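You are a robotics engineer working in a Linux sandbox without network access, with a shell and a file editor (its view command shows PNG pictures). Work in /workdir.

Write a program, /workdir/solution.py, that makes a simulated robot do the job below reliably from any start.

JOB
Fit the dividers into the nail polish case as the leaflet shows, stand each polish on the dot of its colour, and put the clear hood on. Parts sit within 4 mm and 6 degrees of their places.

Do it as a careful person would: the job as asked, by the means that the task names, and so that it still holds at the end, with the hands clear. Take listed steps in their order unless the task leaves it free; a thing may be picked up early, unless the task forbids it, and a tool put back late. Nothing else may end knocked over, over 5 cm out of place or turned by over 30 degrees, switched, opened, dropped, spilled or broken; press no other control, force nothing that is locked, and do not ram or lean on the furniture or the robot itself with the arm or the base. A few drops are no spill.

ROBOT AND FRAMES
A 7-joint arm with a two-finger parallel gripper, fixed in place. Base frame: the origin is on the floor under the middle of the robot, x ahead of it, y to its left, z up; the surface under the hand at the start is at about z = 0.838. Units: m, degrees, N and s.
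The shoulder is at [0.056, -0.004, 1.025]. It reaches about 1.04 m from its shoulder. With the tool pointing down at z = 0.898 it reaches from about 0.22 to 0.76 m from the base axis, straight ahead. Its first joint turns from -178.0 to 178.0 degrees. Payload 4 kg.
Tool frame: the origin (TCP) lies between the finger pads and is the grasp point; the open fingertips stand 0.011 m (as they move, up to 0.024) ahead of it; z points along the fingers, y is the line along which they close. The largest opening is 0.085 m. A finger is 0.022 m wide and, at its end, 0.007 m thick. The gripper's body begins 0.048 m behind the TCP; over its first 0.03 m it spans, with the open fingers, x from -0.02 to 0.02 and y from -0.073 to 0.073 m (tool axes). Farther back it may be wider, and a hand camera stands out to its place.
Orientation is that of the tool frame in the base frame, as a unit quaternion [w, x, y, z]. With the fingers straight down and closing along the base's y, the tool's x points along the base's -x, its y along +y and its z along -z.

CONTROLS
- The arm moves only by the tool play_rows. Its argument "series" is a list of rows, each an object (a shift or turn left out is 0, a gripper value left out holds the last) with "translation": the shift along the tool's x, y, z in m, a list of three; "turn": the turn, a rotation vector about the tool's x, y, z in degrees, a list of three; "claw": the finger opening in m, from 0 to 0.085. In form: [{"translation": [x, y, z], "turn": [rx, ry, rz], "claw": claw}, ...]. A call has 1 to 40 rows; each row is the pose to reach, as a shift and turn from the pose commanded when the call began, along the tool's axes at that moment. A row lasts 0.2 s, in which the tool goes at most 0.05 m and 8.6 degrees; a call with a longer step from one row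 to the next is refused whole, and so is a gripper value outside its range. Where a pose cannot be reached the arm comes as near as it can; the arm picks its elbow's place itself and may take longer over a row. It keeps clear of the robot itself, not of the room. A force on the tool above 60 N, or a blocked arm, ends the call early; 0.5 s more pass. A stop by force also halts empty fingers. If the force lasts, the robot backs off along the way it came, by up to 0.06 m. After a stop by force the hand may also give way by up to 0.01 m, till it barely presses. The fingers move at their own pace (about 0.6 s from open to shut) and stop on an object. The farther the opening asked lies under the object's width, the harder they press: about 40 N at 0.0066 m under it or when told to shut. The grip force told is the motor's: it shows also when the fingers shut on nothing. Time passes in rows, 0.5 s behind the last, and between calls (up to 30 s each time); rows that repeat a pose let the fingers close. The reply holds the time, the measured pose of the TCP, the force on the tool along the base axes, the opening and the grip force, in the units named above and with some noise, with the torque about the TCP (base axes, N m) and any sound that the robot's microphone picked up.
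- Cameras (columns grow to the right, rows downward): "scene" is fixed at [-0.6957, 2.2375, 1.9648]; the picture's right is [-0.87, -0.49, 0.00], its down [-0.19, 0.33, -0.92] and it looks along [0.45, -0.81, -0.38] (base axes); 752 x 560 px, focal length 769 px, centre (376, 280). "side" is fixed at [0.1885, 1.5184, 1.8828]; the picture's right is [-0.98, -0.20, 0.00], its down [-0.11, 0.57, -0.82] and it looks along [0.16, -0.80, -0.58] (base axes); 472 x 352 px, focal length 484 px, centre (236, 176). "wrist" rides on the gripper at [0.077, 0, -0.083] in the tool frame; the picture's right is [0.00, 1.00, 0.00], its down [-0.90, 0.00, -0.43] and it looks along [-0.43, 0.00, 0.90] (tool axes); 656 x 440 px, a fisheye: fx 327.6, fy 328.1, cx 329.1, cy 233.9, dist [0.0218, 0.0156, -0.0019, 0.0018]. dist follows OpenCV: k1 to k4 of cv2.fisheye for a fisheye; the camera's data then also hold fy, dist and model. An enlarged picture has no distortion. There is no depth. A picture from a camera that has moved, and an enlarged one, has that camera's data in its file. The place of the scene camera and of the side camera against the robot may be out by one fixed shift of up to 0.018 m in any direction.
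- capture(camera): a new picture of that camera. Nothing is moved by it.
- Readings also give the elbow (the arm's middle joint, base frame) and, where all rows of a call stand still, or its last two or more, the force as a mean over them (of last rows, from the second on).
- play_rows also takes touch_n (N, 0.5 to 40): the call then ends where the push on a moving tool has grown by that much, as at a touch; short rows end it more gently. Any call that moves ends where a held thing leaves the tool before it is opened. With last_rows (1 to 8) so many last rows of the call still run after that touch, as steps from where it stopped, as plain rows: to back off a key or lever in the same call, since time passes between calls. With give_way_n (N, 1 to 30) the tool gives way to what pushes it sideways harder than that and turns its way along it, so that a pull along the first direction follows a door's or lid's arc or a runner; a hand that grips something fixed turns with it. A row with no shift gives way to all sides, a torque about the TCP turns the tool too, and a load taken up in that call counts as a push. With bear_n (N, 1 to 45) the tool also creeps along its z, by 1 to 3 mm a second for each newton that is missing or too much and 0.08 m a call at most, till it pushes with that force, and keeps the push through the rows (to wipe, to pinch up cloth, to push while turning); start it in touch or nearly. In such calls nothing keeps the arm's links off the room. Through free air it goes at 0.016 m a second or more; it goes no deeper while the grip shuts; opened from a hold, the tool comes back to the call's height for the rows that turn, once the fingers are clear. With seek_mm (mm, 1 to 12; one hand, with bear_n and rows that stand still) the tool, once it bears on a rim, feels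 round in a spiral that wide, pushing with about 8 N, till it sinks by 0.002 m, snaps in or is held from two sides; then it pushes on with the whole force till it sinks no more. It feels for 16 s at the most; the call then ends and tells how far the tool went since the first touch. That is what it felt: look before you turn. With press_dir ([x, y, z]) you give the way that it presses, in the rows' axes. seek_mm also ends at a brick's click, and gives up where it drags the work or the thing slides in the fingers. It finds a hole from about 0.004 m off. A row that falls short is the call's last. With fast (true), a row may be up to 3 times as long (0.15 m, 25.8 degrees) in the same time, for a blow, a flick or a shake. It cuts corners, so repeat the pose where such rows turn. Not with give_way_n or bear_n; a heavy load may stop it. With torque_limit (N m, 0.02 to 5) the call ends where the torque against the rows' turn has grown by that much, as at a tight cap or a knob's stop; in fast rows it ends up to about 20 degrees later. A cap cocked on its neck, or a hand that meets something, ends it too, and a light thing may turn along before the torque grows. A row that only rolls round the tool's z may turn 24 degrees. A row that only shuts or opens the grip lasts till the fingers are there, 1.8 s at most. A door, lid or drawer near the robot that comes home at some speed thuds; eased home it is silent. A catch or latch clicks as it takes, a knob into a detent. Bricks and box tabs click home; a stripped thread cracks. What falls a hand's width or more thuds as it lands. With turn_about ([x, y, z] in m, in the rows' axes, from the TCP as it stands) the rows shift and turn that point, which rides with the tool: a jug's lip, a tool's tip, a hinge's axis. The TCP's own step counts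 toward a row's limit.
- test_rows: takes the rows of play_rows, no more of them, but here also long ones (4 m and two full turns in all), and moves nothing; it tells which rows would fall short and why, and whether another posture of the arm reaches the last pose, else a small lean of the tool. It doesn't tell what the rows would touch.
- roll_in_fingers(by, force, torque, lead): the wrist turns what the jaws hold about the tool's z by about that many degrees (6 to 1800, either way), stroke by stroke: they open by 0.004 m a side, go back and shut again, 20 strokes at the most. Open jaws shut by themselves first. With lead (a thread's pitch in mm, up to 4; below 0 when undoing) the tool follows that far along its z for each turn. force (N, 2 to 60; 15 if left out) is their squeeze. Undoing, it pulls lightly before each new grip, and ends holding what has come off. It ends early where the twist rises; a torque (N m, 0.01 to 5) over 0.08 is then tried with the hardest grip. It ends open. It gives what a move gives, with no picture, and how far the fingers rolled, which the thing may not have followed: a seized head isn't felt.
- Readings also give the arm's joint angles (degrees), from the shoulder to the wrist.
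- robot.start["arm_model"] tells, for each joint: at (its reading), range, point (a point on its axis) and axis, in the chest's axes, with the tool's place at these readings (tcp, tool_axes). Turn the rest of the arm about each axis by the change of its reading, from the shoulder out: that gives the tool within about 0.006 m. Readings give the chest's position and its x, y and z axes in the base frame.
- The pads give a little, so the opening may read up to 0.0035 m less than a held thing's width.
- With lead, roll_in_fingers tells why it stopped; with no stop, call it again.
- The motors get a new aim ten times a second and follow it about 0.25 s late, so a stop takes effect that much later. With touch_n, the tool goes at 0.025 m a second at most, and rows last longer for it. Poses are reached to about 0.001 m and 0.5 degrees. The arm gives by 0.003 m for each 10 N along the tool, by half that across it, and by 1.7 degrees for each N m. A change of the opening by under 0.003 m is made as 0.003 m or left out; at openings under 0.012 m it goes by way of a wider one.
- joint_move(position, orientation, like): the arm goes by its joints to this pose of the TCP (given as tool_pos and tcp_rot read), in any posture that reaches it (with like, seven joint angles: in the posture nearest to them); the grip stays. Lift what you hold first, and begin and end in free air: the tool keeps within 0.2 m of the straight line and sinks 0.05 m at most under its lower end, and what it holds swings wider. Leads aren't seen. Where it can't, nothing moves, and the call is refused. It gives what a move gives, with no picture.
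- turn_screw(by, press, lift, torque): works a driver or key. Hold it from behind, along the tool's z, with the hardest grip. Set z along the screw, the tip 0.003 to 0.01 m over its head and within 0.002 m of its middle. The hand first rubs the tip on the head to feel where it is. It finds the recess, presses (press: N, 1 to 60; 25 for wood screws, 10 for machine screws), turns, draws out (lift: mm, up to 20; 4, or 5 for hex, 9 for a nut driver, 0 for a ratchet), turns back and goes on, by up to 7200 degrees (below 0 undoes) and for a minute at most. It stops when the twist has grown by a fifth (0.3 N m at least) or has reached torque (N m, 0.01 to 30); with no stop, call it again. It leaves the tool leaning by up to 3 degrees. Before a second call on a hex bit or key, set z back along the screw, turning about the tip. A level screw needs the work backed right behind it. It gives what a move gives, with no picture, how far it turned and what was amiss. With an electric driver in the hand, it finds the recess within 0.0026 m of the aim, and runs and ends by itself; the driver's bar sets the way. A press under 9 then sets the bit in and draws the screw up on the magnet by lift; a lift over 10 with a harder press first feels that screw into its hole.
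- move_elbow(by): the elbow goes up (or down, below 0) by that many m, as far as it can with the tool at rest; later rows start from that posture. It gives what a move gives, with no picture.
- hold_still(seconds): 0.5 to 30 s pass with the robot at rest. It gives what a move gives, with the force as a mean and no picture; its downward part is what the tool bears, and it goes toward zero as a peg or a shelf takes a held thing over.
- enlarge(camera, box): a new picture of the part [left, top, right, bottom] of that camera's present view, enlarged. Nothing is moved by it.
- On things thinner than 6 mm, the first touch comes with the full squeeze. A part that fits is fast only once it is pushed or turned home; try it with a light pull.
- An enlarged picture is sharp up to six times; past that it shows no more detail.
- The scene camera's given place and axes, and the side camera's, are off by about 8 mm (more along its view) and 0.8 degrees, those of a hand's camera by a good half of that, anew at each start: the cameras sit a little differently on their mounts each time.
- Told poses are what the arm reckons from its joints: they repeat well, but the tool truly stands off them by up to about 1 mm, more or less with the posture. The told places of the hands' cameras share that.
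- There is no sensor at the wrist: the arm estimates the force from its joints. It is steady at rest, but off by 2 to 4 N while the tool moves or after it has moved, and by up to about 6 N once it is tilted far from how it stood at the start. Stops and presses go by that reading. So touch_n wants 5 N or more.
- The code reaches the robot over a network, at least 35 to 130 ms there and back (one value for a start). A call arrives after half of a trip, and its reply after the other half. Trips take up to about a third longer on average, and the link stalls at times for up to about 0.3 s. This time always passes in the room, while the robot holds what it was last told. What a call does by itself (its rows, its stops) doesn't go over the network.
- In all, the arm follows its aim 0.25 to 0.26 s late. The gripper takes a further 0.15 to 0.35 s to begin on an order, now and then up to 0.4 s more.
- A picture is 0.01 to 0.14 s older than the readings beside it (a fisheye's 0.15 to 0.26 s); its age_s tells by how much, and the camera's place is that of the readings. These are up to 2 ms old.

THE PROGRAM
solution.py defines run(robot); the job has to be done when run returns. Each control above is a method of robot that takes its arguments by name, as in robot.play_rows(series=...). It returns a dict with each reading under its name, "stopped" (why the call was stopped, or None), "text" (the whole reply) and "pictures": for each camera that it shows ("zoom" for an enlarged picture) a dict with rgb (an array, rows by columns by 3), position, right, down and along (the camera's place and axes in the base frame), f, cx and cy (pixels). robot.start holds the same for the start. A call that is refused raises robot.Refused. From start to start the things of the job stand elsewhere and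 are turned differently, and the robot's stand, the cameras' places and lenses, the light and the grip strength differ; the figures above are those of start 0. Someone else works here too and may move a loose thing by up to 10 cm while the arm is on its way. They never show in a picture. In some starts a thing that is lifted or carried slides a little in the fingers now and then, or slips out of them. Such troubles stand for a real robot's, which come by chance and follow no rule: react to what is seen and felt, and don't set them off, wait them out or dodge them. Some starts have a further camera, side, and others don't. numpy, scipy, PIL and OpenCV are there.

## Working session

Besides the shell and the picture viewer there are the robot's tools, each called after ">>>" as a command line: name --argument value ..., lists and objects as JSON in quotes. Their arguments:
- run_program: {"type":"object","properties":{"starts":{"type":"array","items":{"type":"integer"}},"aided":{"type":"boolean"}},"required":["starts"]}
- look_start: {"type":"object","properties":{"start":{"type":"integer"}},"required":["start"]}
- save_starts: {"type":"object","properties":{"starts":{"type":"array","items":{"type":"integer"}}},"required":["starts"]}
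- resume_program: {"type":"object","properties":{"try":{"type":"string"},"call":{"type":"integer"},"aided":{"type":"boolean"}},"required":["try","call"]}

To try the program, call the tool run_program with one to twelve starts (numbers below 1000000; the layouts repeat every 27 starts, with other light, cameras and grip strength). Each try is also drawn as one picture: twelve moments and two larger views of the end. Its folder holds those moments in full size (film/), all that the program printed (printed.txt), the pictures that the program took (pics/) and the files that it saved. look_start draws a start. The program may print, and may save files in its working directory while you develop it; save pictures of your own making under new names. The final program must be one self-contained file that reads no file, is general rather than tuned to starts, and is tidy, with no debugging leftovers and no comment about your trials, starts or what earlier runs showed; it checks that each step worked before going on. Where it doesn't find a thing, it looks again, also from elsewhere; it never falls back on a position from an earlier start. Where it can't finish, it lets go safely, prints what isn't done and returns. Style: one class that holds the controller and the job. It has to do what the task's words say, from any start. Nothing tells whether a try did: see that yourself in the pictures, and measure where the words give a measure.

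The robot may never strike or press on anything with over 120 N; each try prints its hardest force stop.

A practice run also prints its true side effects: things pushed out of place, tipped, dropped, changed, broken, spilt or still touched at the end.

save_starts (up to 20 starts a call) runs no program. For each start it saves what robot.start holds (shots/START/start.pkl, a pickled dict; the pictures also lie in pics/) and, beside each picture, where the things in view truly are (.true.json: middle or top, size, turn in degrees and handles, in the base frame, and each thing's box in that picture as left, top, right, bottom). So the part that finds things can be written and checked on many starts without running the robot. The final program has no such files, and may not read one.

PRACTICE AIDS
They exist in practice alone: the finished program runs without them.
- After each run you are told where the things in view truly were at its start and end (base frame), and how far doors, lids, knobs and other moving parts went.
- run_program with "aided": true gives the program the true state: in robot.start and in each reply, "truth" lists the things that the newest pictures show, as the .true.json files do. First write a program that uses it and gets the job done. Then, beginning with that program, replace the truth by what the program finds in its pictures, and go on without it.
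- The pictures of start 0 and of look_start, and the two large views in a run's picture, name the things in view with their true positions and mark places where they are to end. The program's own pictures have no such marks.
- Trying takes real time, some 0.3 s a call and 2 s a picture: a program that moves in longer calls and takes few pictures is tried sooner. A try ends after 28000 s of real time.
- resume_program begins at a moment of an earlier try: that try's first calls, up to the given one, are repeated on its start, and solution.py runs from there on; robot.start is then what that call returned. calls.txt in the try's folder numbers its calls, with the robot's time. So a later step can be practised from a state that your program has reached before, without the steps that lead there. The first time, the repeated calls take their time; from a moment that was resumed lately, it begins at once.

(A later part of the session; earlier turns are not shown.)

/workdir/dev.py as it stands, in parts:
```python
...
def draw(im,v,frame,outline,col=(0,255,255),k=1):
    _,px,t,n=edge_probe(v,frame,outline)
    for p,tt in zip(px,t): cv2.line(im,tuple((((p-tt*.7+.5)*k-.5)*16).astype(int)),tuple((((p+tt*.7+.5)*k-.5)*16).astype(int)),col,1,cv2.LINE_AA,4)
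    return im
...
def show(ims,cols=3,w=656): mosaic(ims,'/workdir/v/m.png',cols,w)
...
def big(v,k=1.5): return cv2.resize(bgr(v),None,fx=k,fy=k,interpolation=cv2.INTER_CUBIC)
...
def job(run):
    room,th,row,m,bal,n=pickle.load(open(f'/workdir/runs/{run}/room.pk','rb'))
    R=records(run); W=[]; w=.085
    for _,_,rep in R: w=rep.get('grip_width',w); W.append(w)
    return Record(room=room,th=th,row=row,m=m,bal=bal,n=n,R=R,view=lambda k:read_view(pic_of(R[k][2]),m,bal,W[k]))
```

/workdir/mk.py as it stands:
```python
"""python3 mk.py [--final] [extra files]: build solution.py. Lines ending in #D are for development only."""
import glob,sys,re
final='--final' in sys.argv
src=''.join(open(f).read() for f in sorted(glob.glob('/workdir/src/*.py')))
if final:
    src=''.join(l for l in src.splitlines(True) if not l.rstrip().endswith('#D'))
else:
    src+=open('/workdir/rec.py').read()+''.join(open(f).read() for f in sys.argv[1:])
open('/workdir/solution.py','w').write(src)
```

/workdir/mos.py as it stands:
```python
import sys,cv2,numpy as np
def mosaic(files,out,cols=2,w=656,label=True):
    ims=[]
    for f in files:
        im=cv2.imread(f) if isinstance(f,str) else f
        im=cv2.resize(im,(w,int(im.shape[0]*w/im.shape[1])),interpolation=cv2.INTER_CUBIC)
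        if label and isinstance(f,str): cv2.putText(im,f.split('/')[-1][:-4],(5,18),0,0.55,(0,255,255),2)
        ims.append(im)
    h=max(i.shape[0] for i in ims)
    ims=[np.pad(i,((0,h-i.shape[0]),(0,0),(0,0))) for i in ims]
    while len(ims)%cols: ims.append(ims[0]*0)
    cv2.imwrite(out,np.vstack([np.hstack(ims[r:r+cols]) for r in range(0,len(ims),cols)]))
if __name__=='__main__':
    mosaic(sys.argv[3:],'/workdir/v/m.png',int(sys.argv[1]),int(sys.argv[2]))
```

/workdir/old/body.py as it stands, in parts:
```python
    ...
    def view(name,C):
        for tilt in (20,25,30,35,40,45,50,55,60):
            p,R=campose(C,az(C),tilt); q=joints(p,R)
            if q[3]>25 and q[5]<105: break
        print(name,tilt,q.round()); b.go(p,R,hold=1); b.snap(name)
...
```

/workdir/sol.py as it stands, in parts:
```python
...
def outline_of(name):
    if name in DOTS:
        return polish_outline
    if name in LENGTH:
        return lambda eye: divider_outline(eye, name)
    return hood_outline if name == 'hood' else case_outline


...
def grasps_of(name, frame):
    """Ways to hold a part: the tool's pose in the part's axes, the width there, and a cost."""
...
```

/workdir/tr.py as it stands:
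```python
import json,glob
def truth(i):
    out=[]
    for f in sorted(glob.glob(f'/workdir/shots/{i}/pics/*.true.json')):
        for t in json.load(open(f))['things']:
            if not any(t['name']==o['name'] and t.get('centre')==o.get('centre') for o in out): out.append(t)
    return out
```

```bash
cd /workdir && python3 - <<'EOF'
import sys; sys.path.insert(0,'/workdir')
from dev import *
j=job('014_start22'); ims=[]
g=[g for g in grasps_of('grey 1',None) if abs(g.tool[0,2])<1e-6][0]
for k in (66,69,72,78):
    v=j.view(k); f=v.tool@np.linalg.inv(g.tool)
    im=draw(big(v,1.5),v,f,outline_of('grey'),k=1.5); ims.append(im[:,350:650])
show(ims,4,330)
EOF
```

```text
(no output)
```

View /workdir/v/m.png

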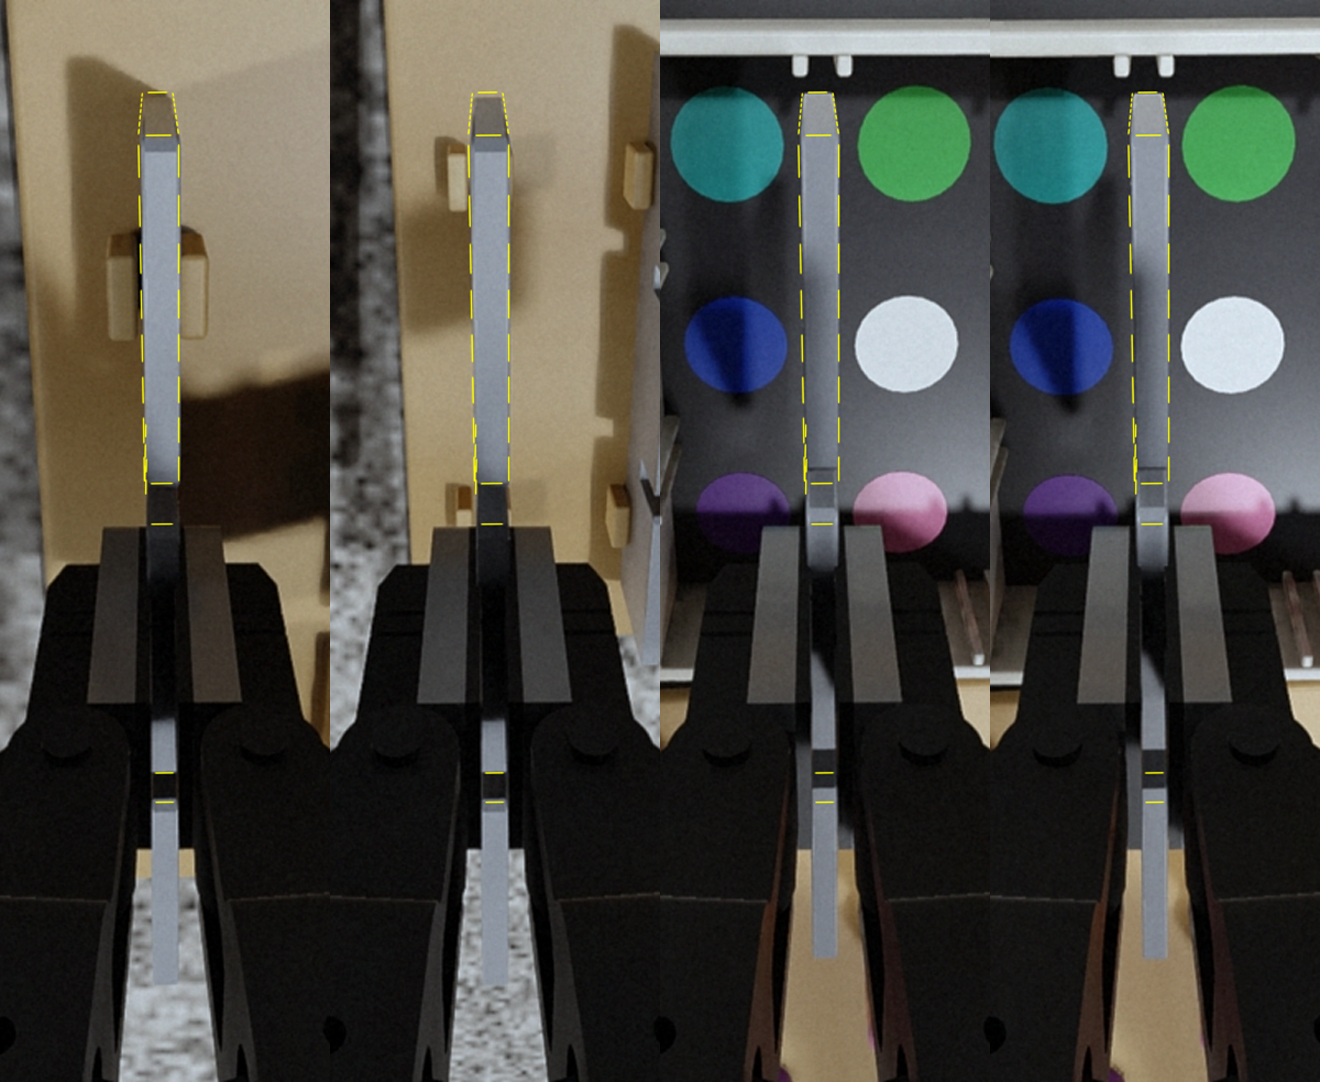

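```bash
cd /workdir && python3 mk.py && wc -l src/*.py rec.py dev.py && cat src/a_head.py
```

```text
  279 src/a_head.py
  239 src/b_fit.py
  149 src/c_find.py
  200 src/d_room.py
   63 src/e_arm.py
  123 src/e_plan.py
  328 src/f_robot.py
   33 rec.py
   63 dev.py
 1477 total
"""Assemble the nail polish case: dividers, nine polishes, hood."""
from itertools import product
from types import SimpleNamespace as Record

import cv2
import numpy as np
from scipy import ndimage
from scipy.optimize import least_squares
from scipy.spatial.transform import Rotation

# Measures in m. Heights of parts count from their own foot.
COUNTER = 0.838
BOARD = COUNTER + 0.008
FLOOR = COUNTER + 0.012
WALL = 0.034
BASE = np.array([0.078, 0.069])
RIM = np.array([0.0707, 0.0616])
PITCH = np.array([0.046, 0.040])
DOT = 0.012
PLATE = 0.004
LENGTH = {'grey': 0.1312, 'brown': 0.1132}
SLOT = {'grey': 0.023, 'brown': 0.020}
HOOD = np.array([0.0755, 0.0665, 0.0787])
KNOB, KNOB_TOP = 0.012, 0.104
BODY = np.array([[0.0, 0.0135], [0.002, 0.0148], [0.029, 0.0148], [0.031, 0.0135], [0.036, 0.008]])
CAP = np.array([[0.037, 0.0082], [0.0705, 0.0076], [0.072, 0.006]])

# The leaflet's order, with each dot's place in the case's own axes.
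DOTS = {'teal': (1, 1), 'blue': (0, 1), 'purple': (-1, 1),
        'green': (1, 0), 'white': (0, 0), 'pink': (-1, 0),
        'yellow': (1, -1), 'orange': (0, -1), 'red': (-1, -1)}
# A colour's range of hue, how softly that ends, and the saturations at which it is full and gone again.
PAINT = {'teal': (165, 192, 10, 0.33, 2), 'blue': (215, 240, 10, 0.40, 2), 'purple': (262, 292, 10, 0.40, 2),
         'green': (95, 145, 12, 0.36, 2), 'pink': (308, 343, 8, 0.18, 0.62), 'yellow': (51, 66, 4, 0.38, 2),
         'orange': (20, 34, 4, 0.52, 2), 'red': (348, 371, 7, 0.52, 2), 'wood': (37, 48, 4, 0.20, 0.8),
         'brown': (8, 30, 5, 0.30, 2), 'brass': (44, 58, 4, 0.48, 2)}

UP = np.array([0.0, 0.0, 1.0])
CAMERA = np.array([0.077, 0.0, -0.083])
CAMERA_AXES = np.array([[0.0, -0.9028, -0.43], [1.0, 0.0, 0.0], [0.0, -0.43, 0.9028]])
OPEN = 0.085
RECENT_LAYERS = {}


# ------------------------------------------------------------------ geometry

def unit(v):
    return v / np.maximum(np.linalg.norm(v, axis=-1, keepdims=True), 1e-12)


def ramp(x, low, high):
    return np.clip((x - low) / (high - low), 0.0, 1.0)


def wrap(angle, period=2 * np.pi):
    return (angle + period / 2) % period - period / 2


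def spin(vector):
    return cv2.Rodrigues(np.asarray(vector, float))[0]


def turn_of(axes):
    return Rotation.from_matrix(axes).as_rotvec()


def heading(angle):
    return np.array([np.cos(angle), np.sin(angle), 0.0])


def azimuth(v):
    return np.arctan2(v[1], v[0])


def level(point, z):
    return np.array([point[0], point[1], z])


def pose(place, axes):
    matrix = np.eye(4)
    matrix[:3, :3], matrix[:3, 3] = axes, place
    return matrix


def flat_pose(x, y, z, yaw):
    return pose([x, y, z], spin(yaw * UP))


def shifted(frame, shift):
    return pose(frame[:3, 3] + shift, frame[:3, :3])


def nudged(frame, change):
    """The frame shifted along, and turned about, its own axes."""
    return frame @ pose(change[:3], spin(change[3:6]))


def change_between(frame, other):
    change = np.linalg.inv(frame) @ other
    return np.concatenate([change[:3, 3], turn_of(change[:3, :3])])


def carry(frame, points):
    return points @ frame[:3, :3].T + frame[:3, 3]


def tilt_of(frame):
    return np.degrees(np.arccos(np.clip(frame[2, 2], -1, 1)))


def along(axis):
    """Axes whose z is the given direction."""
    x = unit(np.cross(axis, UP)) if abs(axis[2]) < 0.9 else unit(np.cross([0.0, 1.0, 0.0], axis))
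    return np.column_stack([x, np.cross(axis, x), axis])


def hand_axes(yaw, lean=0.0):
    """Fingers down, the tool's x along yaw, the fingers leaning that way by lean."""
    return spin(yaw * UP) @ np.diag([1.0, -1.0, -1.0]) @ spin([0.0, lean, 0.0])


def reach_of_tips(opening):
    """How far the fingertips stand ahead of the TCP."""
    return 0.024 - 0.93 * (0.0571 - np.sqrt(0.0571 ** 2 - (opening / 2 - 0.005) ** 2))


def corners(xs, ys, zs):
    return np.array([[x, y, z] for x in xs for y in ys for z in zs])


def finger_hulls(opening):
    """The fingers and their links as convex point sets in the tool's axes."""
    y, tip = opening / 2, reach_of_tips(opening)
    knee = 0.062 + 0.011 * opening / OPEN
    hulls = [np.vstack([corners((-0.011, 0.011), (y, y + 0.0075), (tip,)),
                        corners((-0.011, 0.011), (y, y + 0.013), (tip - 0.018, tip - 0.038))]),
             np.vstack([corners((-0.018, 0.018), (y, y + 0.029), (tip - 0.038,)),
                        corners((-0.02, 0.02), (0.004, knee), (-0.062, -0.078))])]
    return hulls + [hull * [1, -1, 1] for hull in hulls]


# ------------------------------------------------------------------ pictures

def project(view, points):
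    local = (points - view.place) @ view.axes
    x, y, z = local[..., 0], local[..., 1], local[..., 2]
    if view.dist is None:
        scale = 1 / np.maximum(z, 1e-3)
    else:
        radius = np.maximum(np.hypot(x, y), 1e-9)
        angle = np.arctan2(radius, z)
        scale = angle * np.polyval([*view.dist[::-1], 1.0], np.minimum(angle, 1.4) ** 2) / radius
    return np.stack([view.fx * x * scale + view.cx, view.fy * y * scale + view.cy], -1)


def sample(image, pixels):
    """The image's values at these pixels, 0 outside it."""
    flat = np.clip(pixels.reshape(-1, 2), -9, 9999).astype(np.float32)
    grid = np.vstack([flat, np.zeros((-len(flat) % 1024, 2), np.float32)]).reshape(-1, 1024, 2)
    values = cv2.remap(np.asarray(image, np.float32), grid, None, cv2.INTER_LINEAR)
    return values.reshape(-1, *image.shape[2:])[:len(flat)].reshape(*pixels.shape[:-1], *image.shape[2:])


def blur(image, sigma):
    return cv2.GaussianBlur(image, (0, 0), sigma)


def aim(view, mount):
    """Set the view's place and axes from the told ones and the camera's error on its mount."""
    true = nudged(view.told, mount)
    view.place, view.axes = true[:3, 3], true[:3, :3]
    view.tool = view.told @ np.linalg.inv(pose(CAMERA, CAMERA_AXES))


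def read_view(picture, mount, balance, opening):
    left, _, right = np.linalg.svd(np.column_stack([picture[k] for k in ('right', 'down', 'along')]))
    fisheye = picture.get('model') == 'fisheye'
    view = Record(told=pose(picture['position'], left @ right), fx=picture['f'],
                  fy=picture.get('fy', picture['f']), cx=picture['cx'] - 0.3 * fisheye,
                  cy=picture['cy'] - 0.4 * fisheye, dist=np.array(picture['dist']) if fisheye else None,
                  rgb=picture['rgb'], balance=np.float32(balance), token=object(),
                  ground=np.zeros(picture['rgb'].shape[:2], bool))
    aim(view, mount)
    clear = np.ones(view.rgb.shape[:2], np.uint8)
    for hull in finger_hulls(opening) + [corners((-0.021, 0.021), (-0.043, 0.043), (-0.048, -0.078))]:
        dense = (hull[:, None, None] + np.linspace(0, 1, 5)[:, None] * (hull - hull[:, None])[:, :, None])
        pixels = np.clip(project(view, carry(view.tool, dense.reshape(-1, 3))), -2e4, 2e4)
        cv2.fillConvexPoly(clear, cv2.convexHull(pixels.round().astype(np.int32)), 0)
    margin = 2 * int(0.012 * view.fx) + 1
    view.clear = cv2.erode(clear, np.ones((margin, margin), np.uint8))
    return view


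def speckle(view):
    """Where an enlarged picture shows the counter's grain, whose edges run every way."""
    millimetre = np.clip(view.fx * 1e-3 * max(-view.axes[2, 2], 0.5) / (view.place[2] - COUNTER), 1.3, 12)
    smooth = blur(layer(view, 'edges')[..., 0], 0.5 * millimetre)
    slopes = np.stack([cv2.Sobel(smooth, -1, 1, 0), cv2.Sobel(smooth, -1, 0, 1)]) * millimetre / 8
    dx, dy = slopes / (np.hypot(*slopes) + 0.02)
    xx, xy, yy = (blur(square, 1.5 * millimetre) for square in (dx * dx, dx * dy, dy * dy))
    return ramp(blur(xx + yy - np.hypot(xx - yy, 2 * xy), millimetre), 0.06, 0.2)


def hsv_of(view):
    return cv2.split(cv2.cvtColor(blur(view.rgb * view.balance, 0.8), cv2.COLOR_RGB2HSV))


def log_of(view):
    return np.log(blur(view.rgb * view.balance, 0.7) + 0.1)


def draw_layer(view, name):
    if name == 'edges':
        red, green, blue = cv2.split(log_of(view))
        return cv2.merge([(red + green + blue) / 3, 2 * (red - green), 2 * (green - blue)])
    if name == 'tint':
        return log_of(view) @ np.float32([2.5, -5, 2.5])
    if name == 'ground':
        return speckle(view) if view.dist is None else view.ground
    hue, saturation, value = hsv_of(view)
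    if name == 'light':
        return np.log(value + 0.1)
    if name == 'dark':
        return ramp(value, 0.75, 0.4) * ramp(saturation, 0.45, 0.3)
    if name in ('white', 'grey'):
        return (ramp(saturation, 0.24, 0.14) * ramp(log_of(view) @ np.float32([0.5, 0.5, -1]), 0.16, 0.07)
                * (ramp(value, 0.4, 0.7) if name == 'white' else ramp(value, 1.35, 1.15)) * (1 - layer(view, 'ground')))
    low, high, soft, full, gone = PAINT[name]
    return (ramp(abs(wrap(hue - (low + high) / 2, 360)) - (high - low) / 2, soft, 0) * ramp(value, 0.05, 0.12)
            * ramp(saturation, 0.6 * full, full) * ramp(saturation, gone, gone - 0.12))


def layer(view, name):
    """A picture of how much each pixel looks like the named colour or kind of surface."""
    key = view.token, name
    image = RECENT_LAYERS.pop(key) if key in RECENT_LAYERS else np.asarray(draw_layer(view, name), np.float32)
    RECENT_LAYERS[key] = image
    while sum(kept.nbytes for kept in RECENT_LAYERS.values()) > 55e6:
        del RECENT_LAYERS[next(iter(RECENT_LAYERS))]
    return image


def plan_grid(low, high, step):
    xs, ys = np.arange(low[0], high[0], step), np.arange(low[1], high[1], step)
    return np.stack([*np.meshgrid(xs, ys), np.zeros((len(ys), len(xs)))], -1).astype(np.float32)


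def plan_map(views, name, grid, z):
    """A layer seen from above on the plane at z, as a mean over the views."""
    total, weight = 0.0, 0.3
    for view in views:
        pixels = project(view, grid + z * UP)
        clear = sample(view.clear, pixels)
        total, weight = total + clear * sample(layer(view, name), pixels), weight + clear
    return (total / weight).astype(np.float32)


def peaks(score, count, apart):
    rows, columns = np.nonzero(score == ndimage.maximum_filter(score, apart))
    order = np.argsort(-score[rows, columns])[:count]
    return list(zip(rows[order], columns[order]))


def scan(views, pattern, centre, reach, yaws, count, step=0.002):
    """The best (score, x, y, yaw) of a pattern of (layer, z, points, weight) near the centre."""
    half = int(max(np.linalg.norm(points, axis=1).max() for _, _, points, _ in pattern) / step) + 2
    grid = plan_grid(centre[:2] - reach - half * step, centre[:2] + reach + half * step, step)
    maps = {key: blur(plan_map(views, key[0], grid, key[1]), 0.7) for key in {part[:2] for part in pattern}}
    rows, columns = grid.shape[0] - 2 * half, grid.shape[1] - 2 * half
    best, best_yaw = np.full((rows, columns), -9, np.float32), np.zeros((rows, columns))
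    for yaw in yaws:
        score = np.zeros((rows, columns), np.float32)
        for name, z, points, weight in pattern:
            for i, j in np.round(points @ spin(yaw * UP)[:2, :2].T / step).astype(int) + half:
                score += maps[name, z][j:j + rows, i:i + columns] * np.float32(weight / len(points))
        best_yaw[score > best] = yaw
        best = np.maximum(best, score)
    return [(float(best[j, i]), *grid[j + half, i + half, :2].astype(float), best_yaw[j, i])
            for j, i in peaks(best, count, int(0.03 / step))]
```

```bash
cd /workdir && cat src/b_fit.py src/c_find.py
```

```text
# ------------------------------------------------------------------ outlines
# An outline gives, for a camera at `eye` in the thing's own axes, points on the thing's edges,
# the tangent at each (half the stretch that the point stands for) and the way out of the thing.

def line(start, end, out, spacing=0.008):
    start, end = np.array(start, float), np.array(end, float)
    count = max(1, round(np.linalg.norm(end - start) / spacing))
    points = start + (np.arange(count)[:, None] + 0.5) / count * (end - start)
    return np.hstack([points, np.tile((end - start) / count * 0.45, (count, 1)), np.tile(out, (count, 1))])


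def ring(centre, radius, count):
    out = np.array([heading(a) for a in np.arange(count) * 2 * np.pi / count])
    return np.hstack([centre + radius * out, np.cross(UP, out) * radius * 1.6 / count, out])


def frame_lines(half, z, inset=0.004, sign=1):
    (a, b), (c, d) = half, half - inset
    return np.vstack([line([-c, s * b, z], [c, s * b, z], [0, s * sign, 0]) for s in (-1, 1)]
                     + [line([s * a, -d, z], [s * a, d, z], [s * sign, 0, 0]) for s in (-1, 1)])


def box_edges(low, high, eye, creases=True, spacing=0.008):
    """The edges of a box that the eye sees: its silhouette and, if asked, those inside it."""
    found = []
    for k in range(3):
        i, j = (k + 1) % 3, (k + 2) % 3
        for si, sj in ((-1, -1), (-1, 1), (1, -1), (1, 1)):
            start, out = np.array(low, float), np.zeros(3)
            start[i], start[j] = (low, high)[si > 0][i], (low, high)[sj > 0][j]
            out[i], out[j] = si, sj
            faces = int(si * (eye[i] - start[i]) > 0) + int(sj * (eye[j] - start[j]) > 0)
            if faces == 1 or (faces == 2 and creases):
                end = start.copy()
                end[k] = high[k]
                found.append(line(start, end, out, spacing))
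    return np.vstack(found)


def behind(points, eye, z):
    """Where the lines from the eye to the points cross the height z."""
    return points[:, :2] + (eye[:2] - points[:, :2]) * (z - points[:, 2:3]) / (eye[2] - points[:, 2:3])


def dots_outline(eye, colours=DOTS):
    edges = np.vstack([ring(level(PITCH * DOTS[colour], 0.0), DOT, 16) for colour in colours])
    return edges[np.all(abs(behind(edges[:, :3], eye, WALL)) < RIM - 0.008, axis=1)]


def case_outline(eye):
    base = box_edges(level(-BASE, -0.012), level(BASE, 0.0), eye, creases=False)
    base = base[np.any(abs(behind(base[:, :3], eye, WALL)) > RIM + 0.002, axis=1)]
    return np.vstack([frame_lines(RIM, WALL), frame_lines(RIM - PLATE, WALL, sign=-1), base])


def divider_outline(eye, kind):
    half, slot = LENGTH[kind] / 2, SLOT[kind]
    edges = box_edges([-half, -PLATE / 2, 0.0], [half, PLATE / 2, WALL], eye, spacing=0.005)
    open_side = WALL if kind == 'grey' else 0.0
    edges = edges[(abs(abs(edges[:, 0]) - slot) > 0.0045) | (abs(edges[:, 2] - open_side) > 1e-4)]
    near = np.sign(eye[1]) * PLATE / 2
    cuts = [line([x, near, WALL / 2], [x, near, open_side], [-side, 0, 0], 0.006)
            for side in (-1, 1) for x in (side * 0.0026 - slot, side * 0.0026 + slot)]
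    if kind == 'grey':
        cuts += [line([x, -PLATE / 2, WALL], [x, PLATE / 2, WALL], [-side, 0, 0])
                 for side in (-1, 1) for x in (side * 0.0028 - slot, side * 0.0028 + slot)]
    return np.vstack([edges] + cuts)


def hood_outline(eye):
    return box_edges(level(-HOOD, 0.0), HOOD, eye, creases=False, spacing=0.012)


def turned_outline(eye, profile, spacing=0.006):
    """The silhouette of a convex turned part, given as rows of height and radius."""
    ray = unit(profile[:, 0].mean() * UP - eye)
    side = unit(np.cross(UP, ray) + [1e-9, 0.0, 0.0])
    ahead = np.cross(ray, side)
    angles = (np.arange(16) + 0.5) * np.pi / 8
    out = np.cos(angles)[:, None] * side + np.sin(angles)[:, None] * ahead
    rim = profile[np.argmax(out[:, 2:] * profile[:, 0] + np.hypot(out[:, :1], out[:, 1:2]) * profile[:, 1], 1)]
    parts = [np.hstack([rim[:, :1] * UP + rim[:, 1:] * unit(out * [1, 1, 0]), np.cross(ray, out) * 0.0012, out])]
    first, last = profile[profile[:, 1] > 0.9 * profile[:, 1].max()][[0, -1], 0]
    for height in np.arange(first + 0.003, last - 0.002, spacing / max(ahead[2], 0.2)):
        radius = np.interp(height, *profile.T)
        parts += [np.hstack([height * UP + s * radius * side, ahead * 0.002, s * side])[None] for s in (-1, 1)]
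    return np.vstack(parts)


def covered(points, eye, profile, margin):
    """Whether the eye sees the points within a turned part's silhouette."""
    rays = unit(points - eye)
    heights = np.linspace(profile[0, 0], profile[-1, 0], 12)
    crossings = eye + rays[:, None] * ((heights - eye[2]) / np.where(abs(rays[:, 2:]) < 1e-6, 1e-6, rays[:, 2:]))[..., None]
    return np.any(np.hypot(crossings[..., 0], crossings[..., 1]) < np.interp(heights, *profile.T) + margin, 1)


def polish_outline(eye):
    body, cap = turned_outline(eye, BODY), turned_outline(eye, CAP)
    return np.vstack([body[~covered(body[:, :3], eye, CAP, 0.002)], cap[~covered(cap[:, :3], eye, BODY, 0.002)]])


def knob_outline(eye):
    return turned_outline(eye, np.array([[KNOB_TOP - 0.018, KNOB], [KNOB_TOP - 0.002, KNOB], [KNOB_TOP, KNOB - 0.002]]))


# ------------------------------------------------------------------ fitting

def eye_of(view, frame):
    return (view.place - frame[:3, 3]) @ frame[:3, :3]


def edge_probe(view, frame, outline):
    """The outline's points that the view shows, with their pixels, tangents and outward normals."""
    edges = outline(eye_of(view, frame))
    pixels, ahead, outside = project(view, carry(frame, np.stack(
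        [edges[:, :3], edges[:, :3] + edges[:, 3:6], edges[:, :3] + 0.001 * edges[:, 6:]])))
    tangents = ahead - pixels
    normals = unit(tangents[:, ::-1] * [1, -1])
    normals *= np.where(np.sum(normals * (outside - pixels), 1) < 0, -1, 1)[:, None]
    seen = (sample(view.clear, pixels) > 0.99) & (np.linalg.norm(tangents, axis=1) > 0.7)
    return edges[seen, :3], pixels[seen], tangents[seen], normals[seen]


def edge_strength(view, name, pixels, tangents, normals, span):
    """How strong an edge crosses each normal, pixel by pixel from -span to span."""
    steps = np.arange(-span - 1, span + 2)
    spots = (pixels[:, None, None] + steps[:, None, None] * normals[:, None, None]
             + np.linspace(-1, 1, 5)[:, None] * tangents[:, None, None])
    values = sample(layer(view, name), spots).mean(2)
    drop = values[:, :-2] - values[:, 2:]
    strength = np.linalg.norm(drop, axis=2) if drop.ndim == 3 else np.maximum(drop, 0)
    return strength * (sample(view.clear, spots[:, :, 2]) > 0.99)[:, 1:-1]


def nearest_edges(strength, expected, window):
    """The offset and strength of the best edge near each expected offset."""
    span, rows = strength.shape[1] // 2, np.arange(len(strength))
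    offsets = np.arange(-span, span + 1)
    crest = np.zeros_like(strength)
    crest[:, 1:-1] = strength[:, 1:-1] * (strength[:, 1:-1] >= np.maximum(strength[:, :-2], strength[:, 2:]))
    near = np.exp(-0.5 * ((offsets - expected[:, None]) / np.reshape(window, (-1, 1))) ** 2)
    k = np.clip(np.argmax(np.sqrt(crest) * near, 1), 1, 2 * span - 1)
    before, top, after = strength[rows, k - 1], crest[rows, k], strength[rows, k + 1]
    return k - span + np.clip(0.5 * (before - after) / np.minimum(before - 2 * top + after, -1e-6), -1, 1), top


def fit(views, frame, cues, spread, pivot=None, rounds=3):
    """Fit a thing's pose to its edges. cues: (outline, layer, weight); spread: the doubt about the
    pose, three shifts in mm and three turns in degrees, in its own axes or the pivot's. Gives the
    pose and, from 0 to 1, how well its edges are borne out."""
    offset_of_pivot = np.eye(4) if pivot is None else np.linalg.inv(frame) @ pivot

    def changed(by):
        return nudged(frame @ offset_of_pivot, by) @ np.linalg.inv(offset_of_pivot)

    spread = np.array(spread, float) * np.repeat([1e-3, np.pi / 180], 3)
    random, total, support = np.random.default_rng(0), np.zeros(6), 0.0
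    for stage in range(rounds):
        reach = 0.3 ** stage
        rows = []
        for view in views:
            for outline, name, weight in cues:
                points, pixels, tangents, normals = edge_probe(view, frame, outline)
                if not len(points):
                    continue
                moved = np.stack([carry(changed(1e-4 * way), points) for way in np.eye(6)])
                slope = np.sum((project(view, moved) - pixels) * normals, 2).T * spread * 1e4
                scale = view.fx * 1e-3 / np.linalg.norm(carry(frame, points) - view.place, axis=1)
                rows.append((view, name, pixels, tangents, normals, slope, scale, np.full(len(points), weight)))
        if not rows:
            return frame, 0.0
        slope, scale, weight = (np.concatenate([row[k] for row in rows]) for k in (5, 6, 7))
        span = int(np.clip(2.5 * reach * np.linalg.norm(slope, axis=1).max(), 8, 120))
        strength = np.vstack([edge_strength(*row[:5], span) for row in rows])
        typical = max(np.median(strength.max(1)), 0.04)
        merit = (strength / (strength + typical) * weight[:, None]).astype(np.float32)

        change, index = np.zeros(6), np.arange(len(slope))
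        for width in reach * np.array([1.0, 0.5, 0.25, 0.1])[stage:]:
            smooth = ndimage.gaussian_filter1d(merit, max(0.7, 0.15 * width * np.median(np.linalg.norm(slope, axis=1))))
            trials = change + width * random.standard_normal((1200, 6)) * random.uniform(0, 1.3, (1200, 1))
            at = np.clip(np.round(trials @ slope.T).astype(int) + span, 0, 2 * span)
            change = trials[np.argmax(smooth[index, at].sum(1) / weight.sum() - 0.004 * ((total + trials) ** 2).sum(1))]

        window = np.maximum(1.2, 0.5 * scale)
        for _ in range(4):
            offset, top = nearest_edges(strength, slope @ change, window)
            sure = top / (top + 0.5 * typical)
            trust = weight * sure / (1 + ((offset - slope @ change) / (0.6 * window)) ** 2) ** 2 / window ** 2
            change = np.linalg.solve(slope.T * trust @ slope + np.eye(6), slope.T @ (trust * offset) - total)
        borne = ramp(abs(offset - slope @ change), 1.6 * window, 0.8 * window) * ramp(top, 0.02, 0.08)
        support = float(np.sum(weight * borne) / (weight.sum() + 5))
        frame, total = changed(change * spread), total + change
    return frame, support


def contrast(views, frame, outline, name, depth=0.003):
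    """How much more of a layer lies just inside the outline than just outside it."""
    inside, outside, count = 0.0, 0.0, 8.0
    for view in views:
        edges = outline(eye_of(view, frame))
        pixels = project(view, carry(frame, edges[:, :3] + np.reshape([-depth, depth], (2, 1, 1)) * unit(edges[:, 6:])))
        seen = sample(view.clear, pixels).min(0)
        values = sample(layer(view, name), pixels) * seen
        inside, outside, count = inside + values[0].sum(), outside + values[1].sum(), count + seen.sum()
    return float((inside - outside) / count)


def calibrate(views, case, mount):
    """Fit the camera's error on its mount, and the case's pose, to the dots in several views."""
    state = np.concatenate([mount, case[:3, 3], [azimuth(case[:3, 0])]])
    for window in (6.0, 3.0, 1.5):
        marks = []
        for view in views:
            aim(view, state[:6])
            guess = find_case([view], case[:3, 3], 0.05)[0][1] if window > 5 else flat_pose(*state[6:])
            seen, support = fit([view], guess, [(dots_outline, 'light', 1.0)],
                                np.array([1, 1, 1, 0.15, 0.15, 0.4]) * window, rounds=2)
            points, pixels, tangents, normals = edge_probe(view, seen, dots_outline)
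            if support > 0.5:
                offset, _ = nearest_edges(edge_strength(view, 'light', pixels, tangents, normals, 6), 0 * pixels[:, 0], 1.5)
                marks.append((view, points, pixels + offset[:, None] * normals, normals))

        def misfit(trial):
            errors = [trial[:3] / 0.004, trial[3:6] / 0.007, [(trial[8] - FLOOR) / 0.00005]]
            for mark_view, mark_points, mark_pixels, mark_normals in marks:
                aim(mark_view, trial[:6])
                error = np.sum((project(mark_view, carry(flat_pose(*trial[6:]), mark_points)) - mark_pixels) * mark_normals, 1)
                errors.append(error / (1 + (error / (2 * window)) ** 2) ** 0.25)
            return np.concatenate(errors)

        if len(marks) < 4:
            return None
        result = least_squares(misfit, state, x_scale=1e-3)
        state = result.x
    return (state[:6], flat_pose(*state[6:])) if np.median(abs(result.fun)) < 1.0 else None


# ------------------------------------------------------------------ finding things

def patch(half, count, middle=(0.0, 0.0)):
    xs, ys = (np.linspace(-h, h, n) + m for h, n, m in zip(half, count, middle))
    return corners(xs, ys, (0.0,))[:, :2]


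def border(half, count=5):
    points = patch(half, (count, count))
    return points[np.any(abs(points) >= np.array(half) - 1e-9, axis=1)]


def outline_of(name):
    if name in DOTS:
        return polish_outline
    if name in LENGTH:
        return lambda eye: divider_outline(eye, name)
    return hood_outline if name == 'hood' else case_outline


def cues_of(name):
    outline = outline_of(name)
    if name in DOTS:
        return [(outline, name, 1.0), (outline, 'edges', 0.6)]
    if name == 'hood':
        return [(outline, 'tint', 1.0), (outline, 'edges', 0.4), (knob_outline, 'edges', 0.6)]
    return [(outline, 'edges', 1.0)] + [(dots_outline, 'light', 1.0)] * (name == 'case')


def nearest_views(views, point, count):
    showing = [view for view in views if sample(view.clear, project(view, point[None]))[0] > 0.99]
    return sorted(showing, key=lambda view: np.linalg.norm(view.place - point))[:count]


def find_case(views, centre, reach):
    pattern = [(colour, FLOOR, PITCH * np.array([DOTS[colour]]), 0.1) for colour in DOTS]
    pattern += [('white', FLOOR + WALL, border(RIM - 0.002), 0.5), ('dark', FLOOR + WALL, border(RIM - 0.002), -0.3),
                ('dark', FLOOR, border(BASE - 0.003), 0.3), ('dark', FLOOR, patch(PITCH * 1.5, (4, 4)) * 0.9, 0.3)]
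    found = []
    for score, x, y, yaw in scan(views, pattern, centre, reach, np.radians(np.arange(0, 360, 3)), 2, 0.003):
        frame, support = fit(nearest_views(views, np.array([x, y, FLOOR]), 4), flat_pose(x, y, FLOOR, yaw),
                             cues_of('case'), [3, 3, 0.01, 0.01, 0.01, 2.5])
        found.append((score * support, frame))
    return sorted(found, key=lambda item: -item[0])


def find_row(views, case):
    """A frame on the middle line of the polishes' board, level with the case, with y away from the robot."""
    pattern = [('wood', BOARD, border((0.135, 0.075), 7), 1.0), ('wood', BOARD, patch((0.1, 0.04), (5, 3)), 1.0),
               ('wood', BOARD, border((0.155, 0.095), 7), -1.0)]
    _, x, y, yaw = scan(views, pattern, case[:3, 3], 0.4, np.radians(np.arange(0, 180, 3)), 1, 0.006)[0]
    row = flat_pose(x, y, COUNTER, yaw + np.pi * (heading(yaw + np.pi / 2) @ (case[:3, 3] - SHOULDER) < 0))
    return shifted(row, row[:3, 0] * (row[:3, 0] @ (case[:3, 3] - row[:3, 3])))


def find_hood(views, centre, reach):
    top = BOARD + HOOD[2]
    pattern = [('brass', BOARD + KNOB_TOP - 0.006, patch((0.006, 0.006), (3, 3)), 0.6),
               ('brass', BOARD + KNOB_TOP - 0.006, border((0.025, 0.025), 3), -0.6),
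               ('tint', top, border(HOOD[:2] - 0.006, 6), 2.0), ('tint', top, border(HOOD[:2] + 0.008, 6), -1.5),
               ('tint', top, patch((0.04, 0.04), (2, 2)), 0.5)]
    found = []
    for _, x, y, yaw in scan(views, pattern, centre, reach, np.radians(np.arange(0, 180, 3)), 3, 0.003):
        near = nearest_views(views, np.array([x, y, top]), 3)
        for turn in (0, np.pi / 2):
            frame, support = fit(near, flat_pose(x, y, BOARD, yaw + turn), cues_of('hood'), [4, 4, 3, 0.3, 0.3, 3])
            found.append((support * ramp(contrast(near, frame, knob_outline, 'brass', 0.002), -0.3, 0.3), frame))
    return sorted(found, key=lambda item: -item[0])


def find_dividers(views, kind, centre, reach, count):
    half = LENGTH[kind] / 2
    pattern = [(kind, BOARD + height, patch((half - 0.004, 0), (12, 1)), 0.5) for height in (0.02, 0.03)]
    pattern += [(kind, BOARD + 0.032, patch((half - 0.004, 0.014), (8, 2)), -0.8),
                (kind, BOARD + 0.03, patch((half + 0.006, 0), (2, 1)), -0.2)]
    found = []
    for _, x, y, yaw in scan(views, pattern, centre, reach, np.radians(np.arange(0, 180, 2)), count):
        near = nearest_views(views, np.array([x, y, BOARD]), 3)
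        frame, support = fit(near, flat_pose(x, y, BOARD, yaw), cues_of(kind), [4, 3, 0.5, 2, 0.1, 2])
        found.append((support * ramp(contrast(near, frame, outline_of(kind), kind, 0.002), -0.1, 0.4), frame))
    return sorted(found, key=lambda item: -item[0])


def lying_polish(middle, angle, ground=COUNTER):
    """The pose of a bottle that lies with its body's middle at this place, its cap toward the angle."""
    return pose(level(middle, ground + 0.0147) - 0.016 * heading(angle), along(heading(angle)))


def settled(frame):
    """A bottle's pose made exact where it nearly stands, or nearly lies, on the counter or a board."""
    middle = frame[:3, 3] + 0.016 * frame[:3, 2]
    for ground in (COUNTER, BOARD):
        if tilt_of(frame) < 6 and abs(frame[2, 3] - ground) < 0.004:
            return flat_pose(*(middle + 0.02 * frame[:3, 2])[:2], ground, 0.0)
        if abs(tilt_of(frame) - 90) < 7 and abs(middle[2] - 0.0147 - ground) < 0.004:
            return lying_polish(middle, azimuth(frame[:3, 2]), ground)
    return pose(frame[:3, 3], along(frame[:3, 2]))


def doubt_about(name, frame):
    """How far a resting part may be from its known pose, in mm and degrees along and about its own axes."""
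    if name not in DOTS:
        return [3, 3, 0.3, 0.1, 0.1, 2] if name == 'hood' else [2, 2, 0.05, 1, 0.05, 1.5]
    if tilt_of(frame) < 1:
        return [3, 3, 0.05, 0.01, 0.01, 0.01]
    return [3, 0.3, 4, 0.3, 5, 0.01] if abs(tilt_of(frame) - 90) < 0.1 else [2, 2, 2, 4, 4, 0.01]


def circle(radius, count=8):
    return ring(np.zeros(3), radius, count)[:, :2]


def polish_at(views, colour, spot, ground):
    """The best (score, pose) of a bottle that stands, leans or lies near the spot."""
    standing = [(colour, ground + 0.016, patch((0.008, 0.008), (3, 3)), 1.0), (colour, ground + 0.016, circle(0.026), -1.0),
                (colour, ground + 0.06, circle(0.003, 4), 0.7), (colour, ground + 0.06, circle(0.02), -0.7)]
    lying = [(colour, ground + 0.015, points, weight) for points, weight in (
        (patch((0.011, 0.01), (3, 3)), 1.0), (patch((0.013, 0.003), (4, 2), (0.038, 0)), 0.8),
        (patch((0.012, 0.022), (3, 2)), -0.7), (patch((0.012, 0.015), (3, 2), (0.04, 0)), -0.7),
        (patch((0.044, 0.005), (2, 3), (0.02, 0)), -0.4))]

    def judged(guess, spread):
        frame, support = fit(views, guess, cues_of(colour), spread)
        return support * contrast(views, frame, polish_outline, colour), frame

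    _, x, y, _ = scan(views, standing, spot, 0.03, [0.0], 1)[0]
    found = [judged(flat_pose(x, y, ground, 0.0), [3, 3, 4, 0.01, 0.01, 0.01])]
    _, x, y, yaw = scan(views, lying, spot, 0.03, np.radians(np.arange(0, 360, 10)), 1)[0]
    found.append(judged(lying_polish([x, y], yaw, ground), [3, 4, 3, 0.5, 7, 0.01]))
    leaning = [judged(frame, [3, 3, 3, 10, 10, 0.01]) for _, frame in found]
    return max(found + [(0.8 * score, frame) for score, frame in leaning], key=lambda item: item[0])


def find_polish(views, colour, centre, reach, others, ground=COUNTER + 0.004):
    step = 0.003
    grid = plan_grid(centre[:2] - reach - 0.03, centre[:2] + reach + 0.03, step)
    paint = blur(plan_map(views, colour, grid, ground + 0.016), 0.005 / step)
    wide = cv2.morphologyEx(paint, cv2.MORPH_OPEN, cv2.getStructuringElement(cv2.MORPH_ELLIPSE, (17, 17)))
    blobs = paint - wide
    for name, frame in others.items():
        half = bounds(name).max(0)[:2] + 0.01 * (name not in DOTS)
        blobs *= np.any(abs(carry(np.linalg.inv(frame), grid + frame[2, 3] * UP)[..., :2]) > half, -1) | (name in DOTS)
    blobs = blur(blobs, 0.005 / step)[10:-10, 10:-10]
    spots = [level(grid[j + 10, i + 10], ground + 0.016) for j, i in peaks(blobs, 12 if colour == 'white' else 4, int(0.04 / step))
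             if blobs[j, i] > max(0.25 * blobs.max(), 0.03)]
    found = [polish_at(near, colour, spot, ground) for spot in spots if (near := nearest_views(views, spot, 6))]
    return sorted(found, key=lambda item: -item[0])
```

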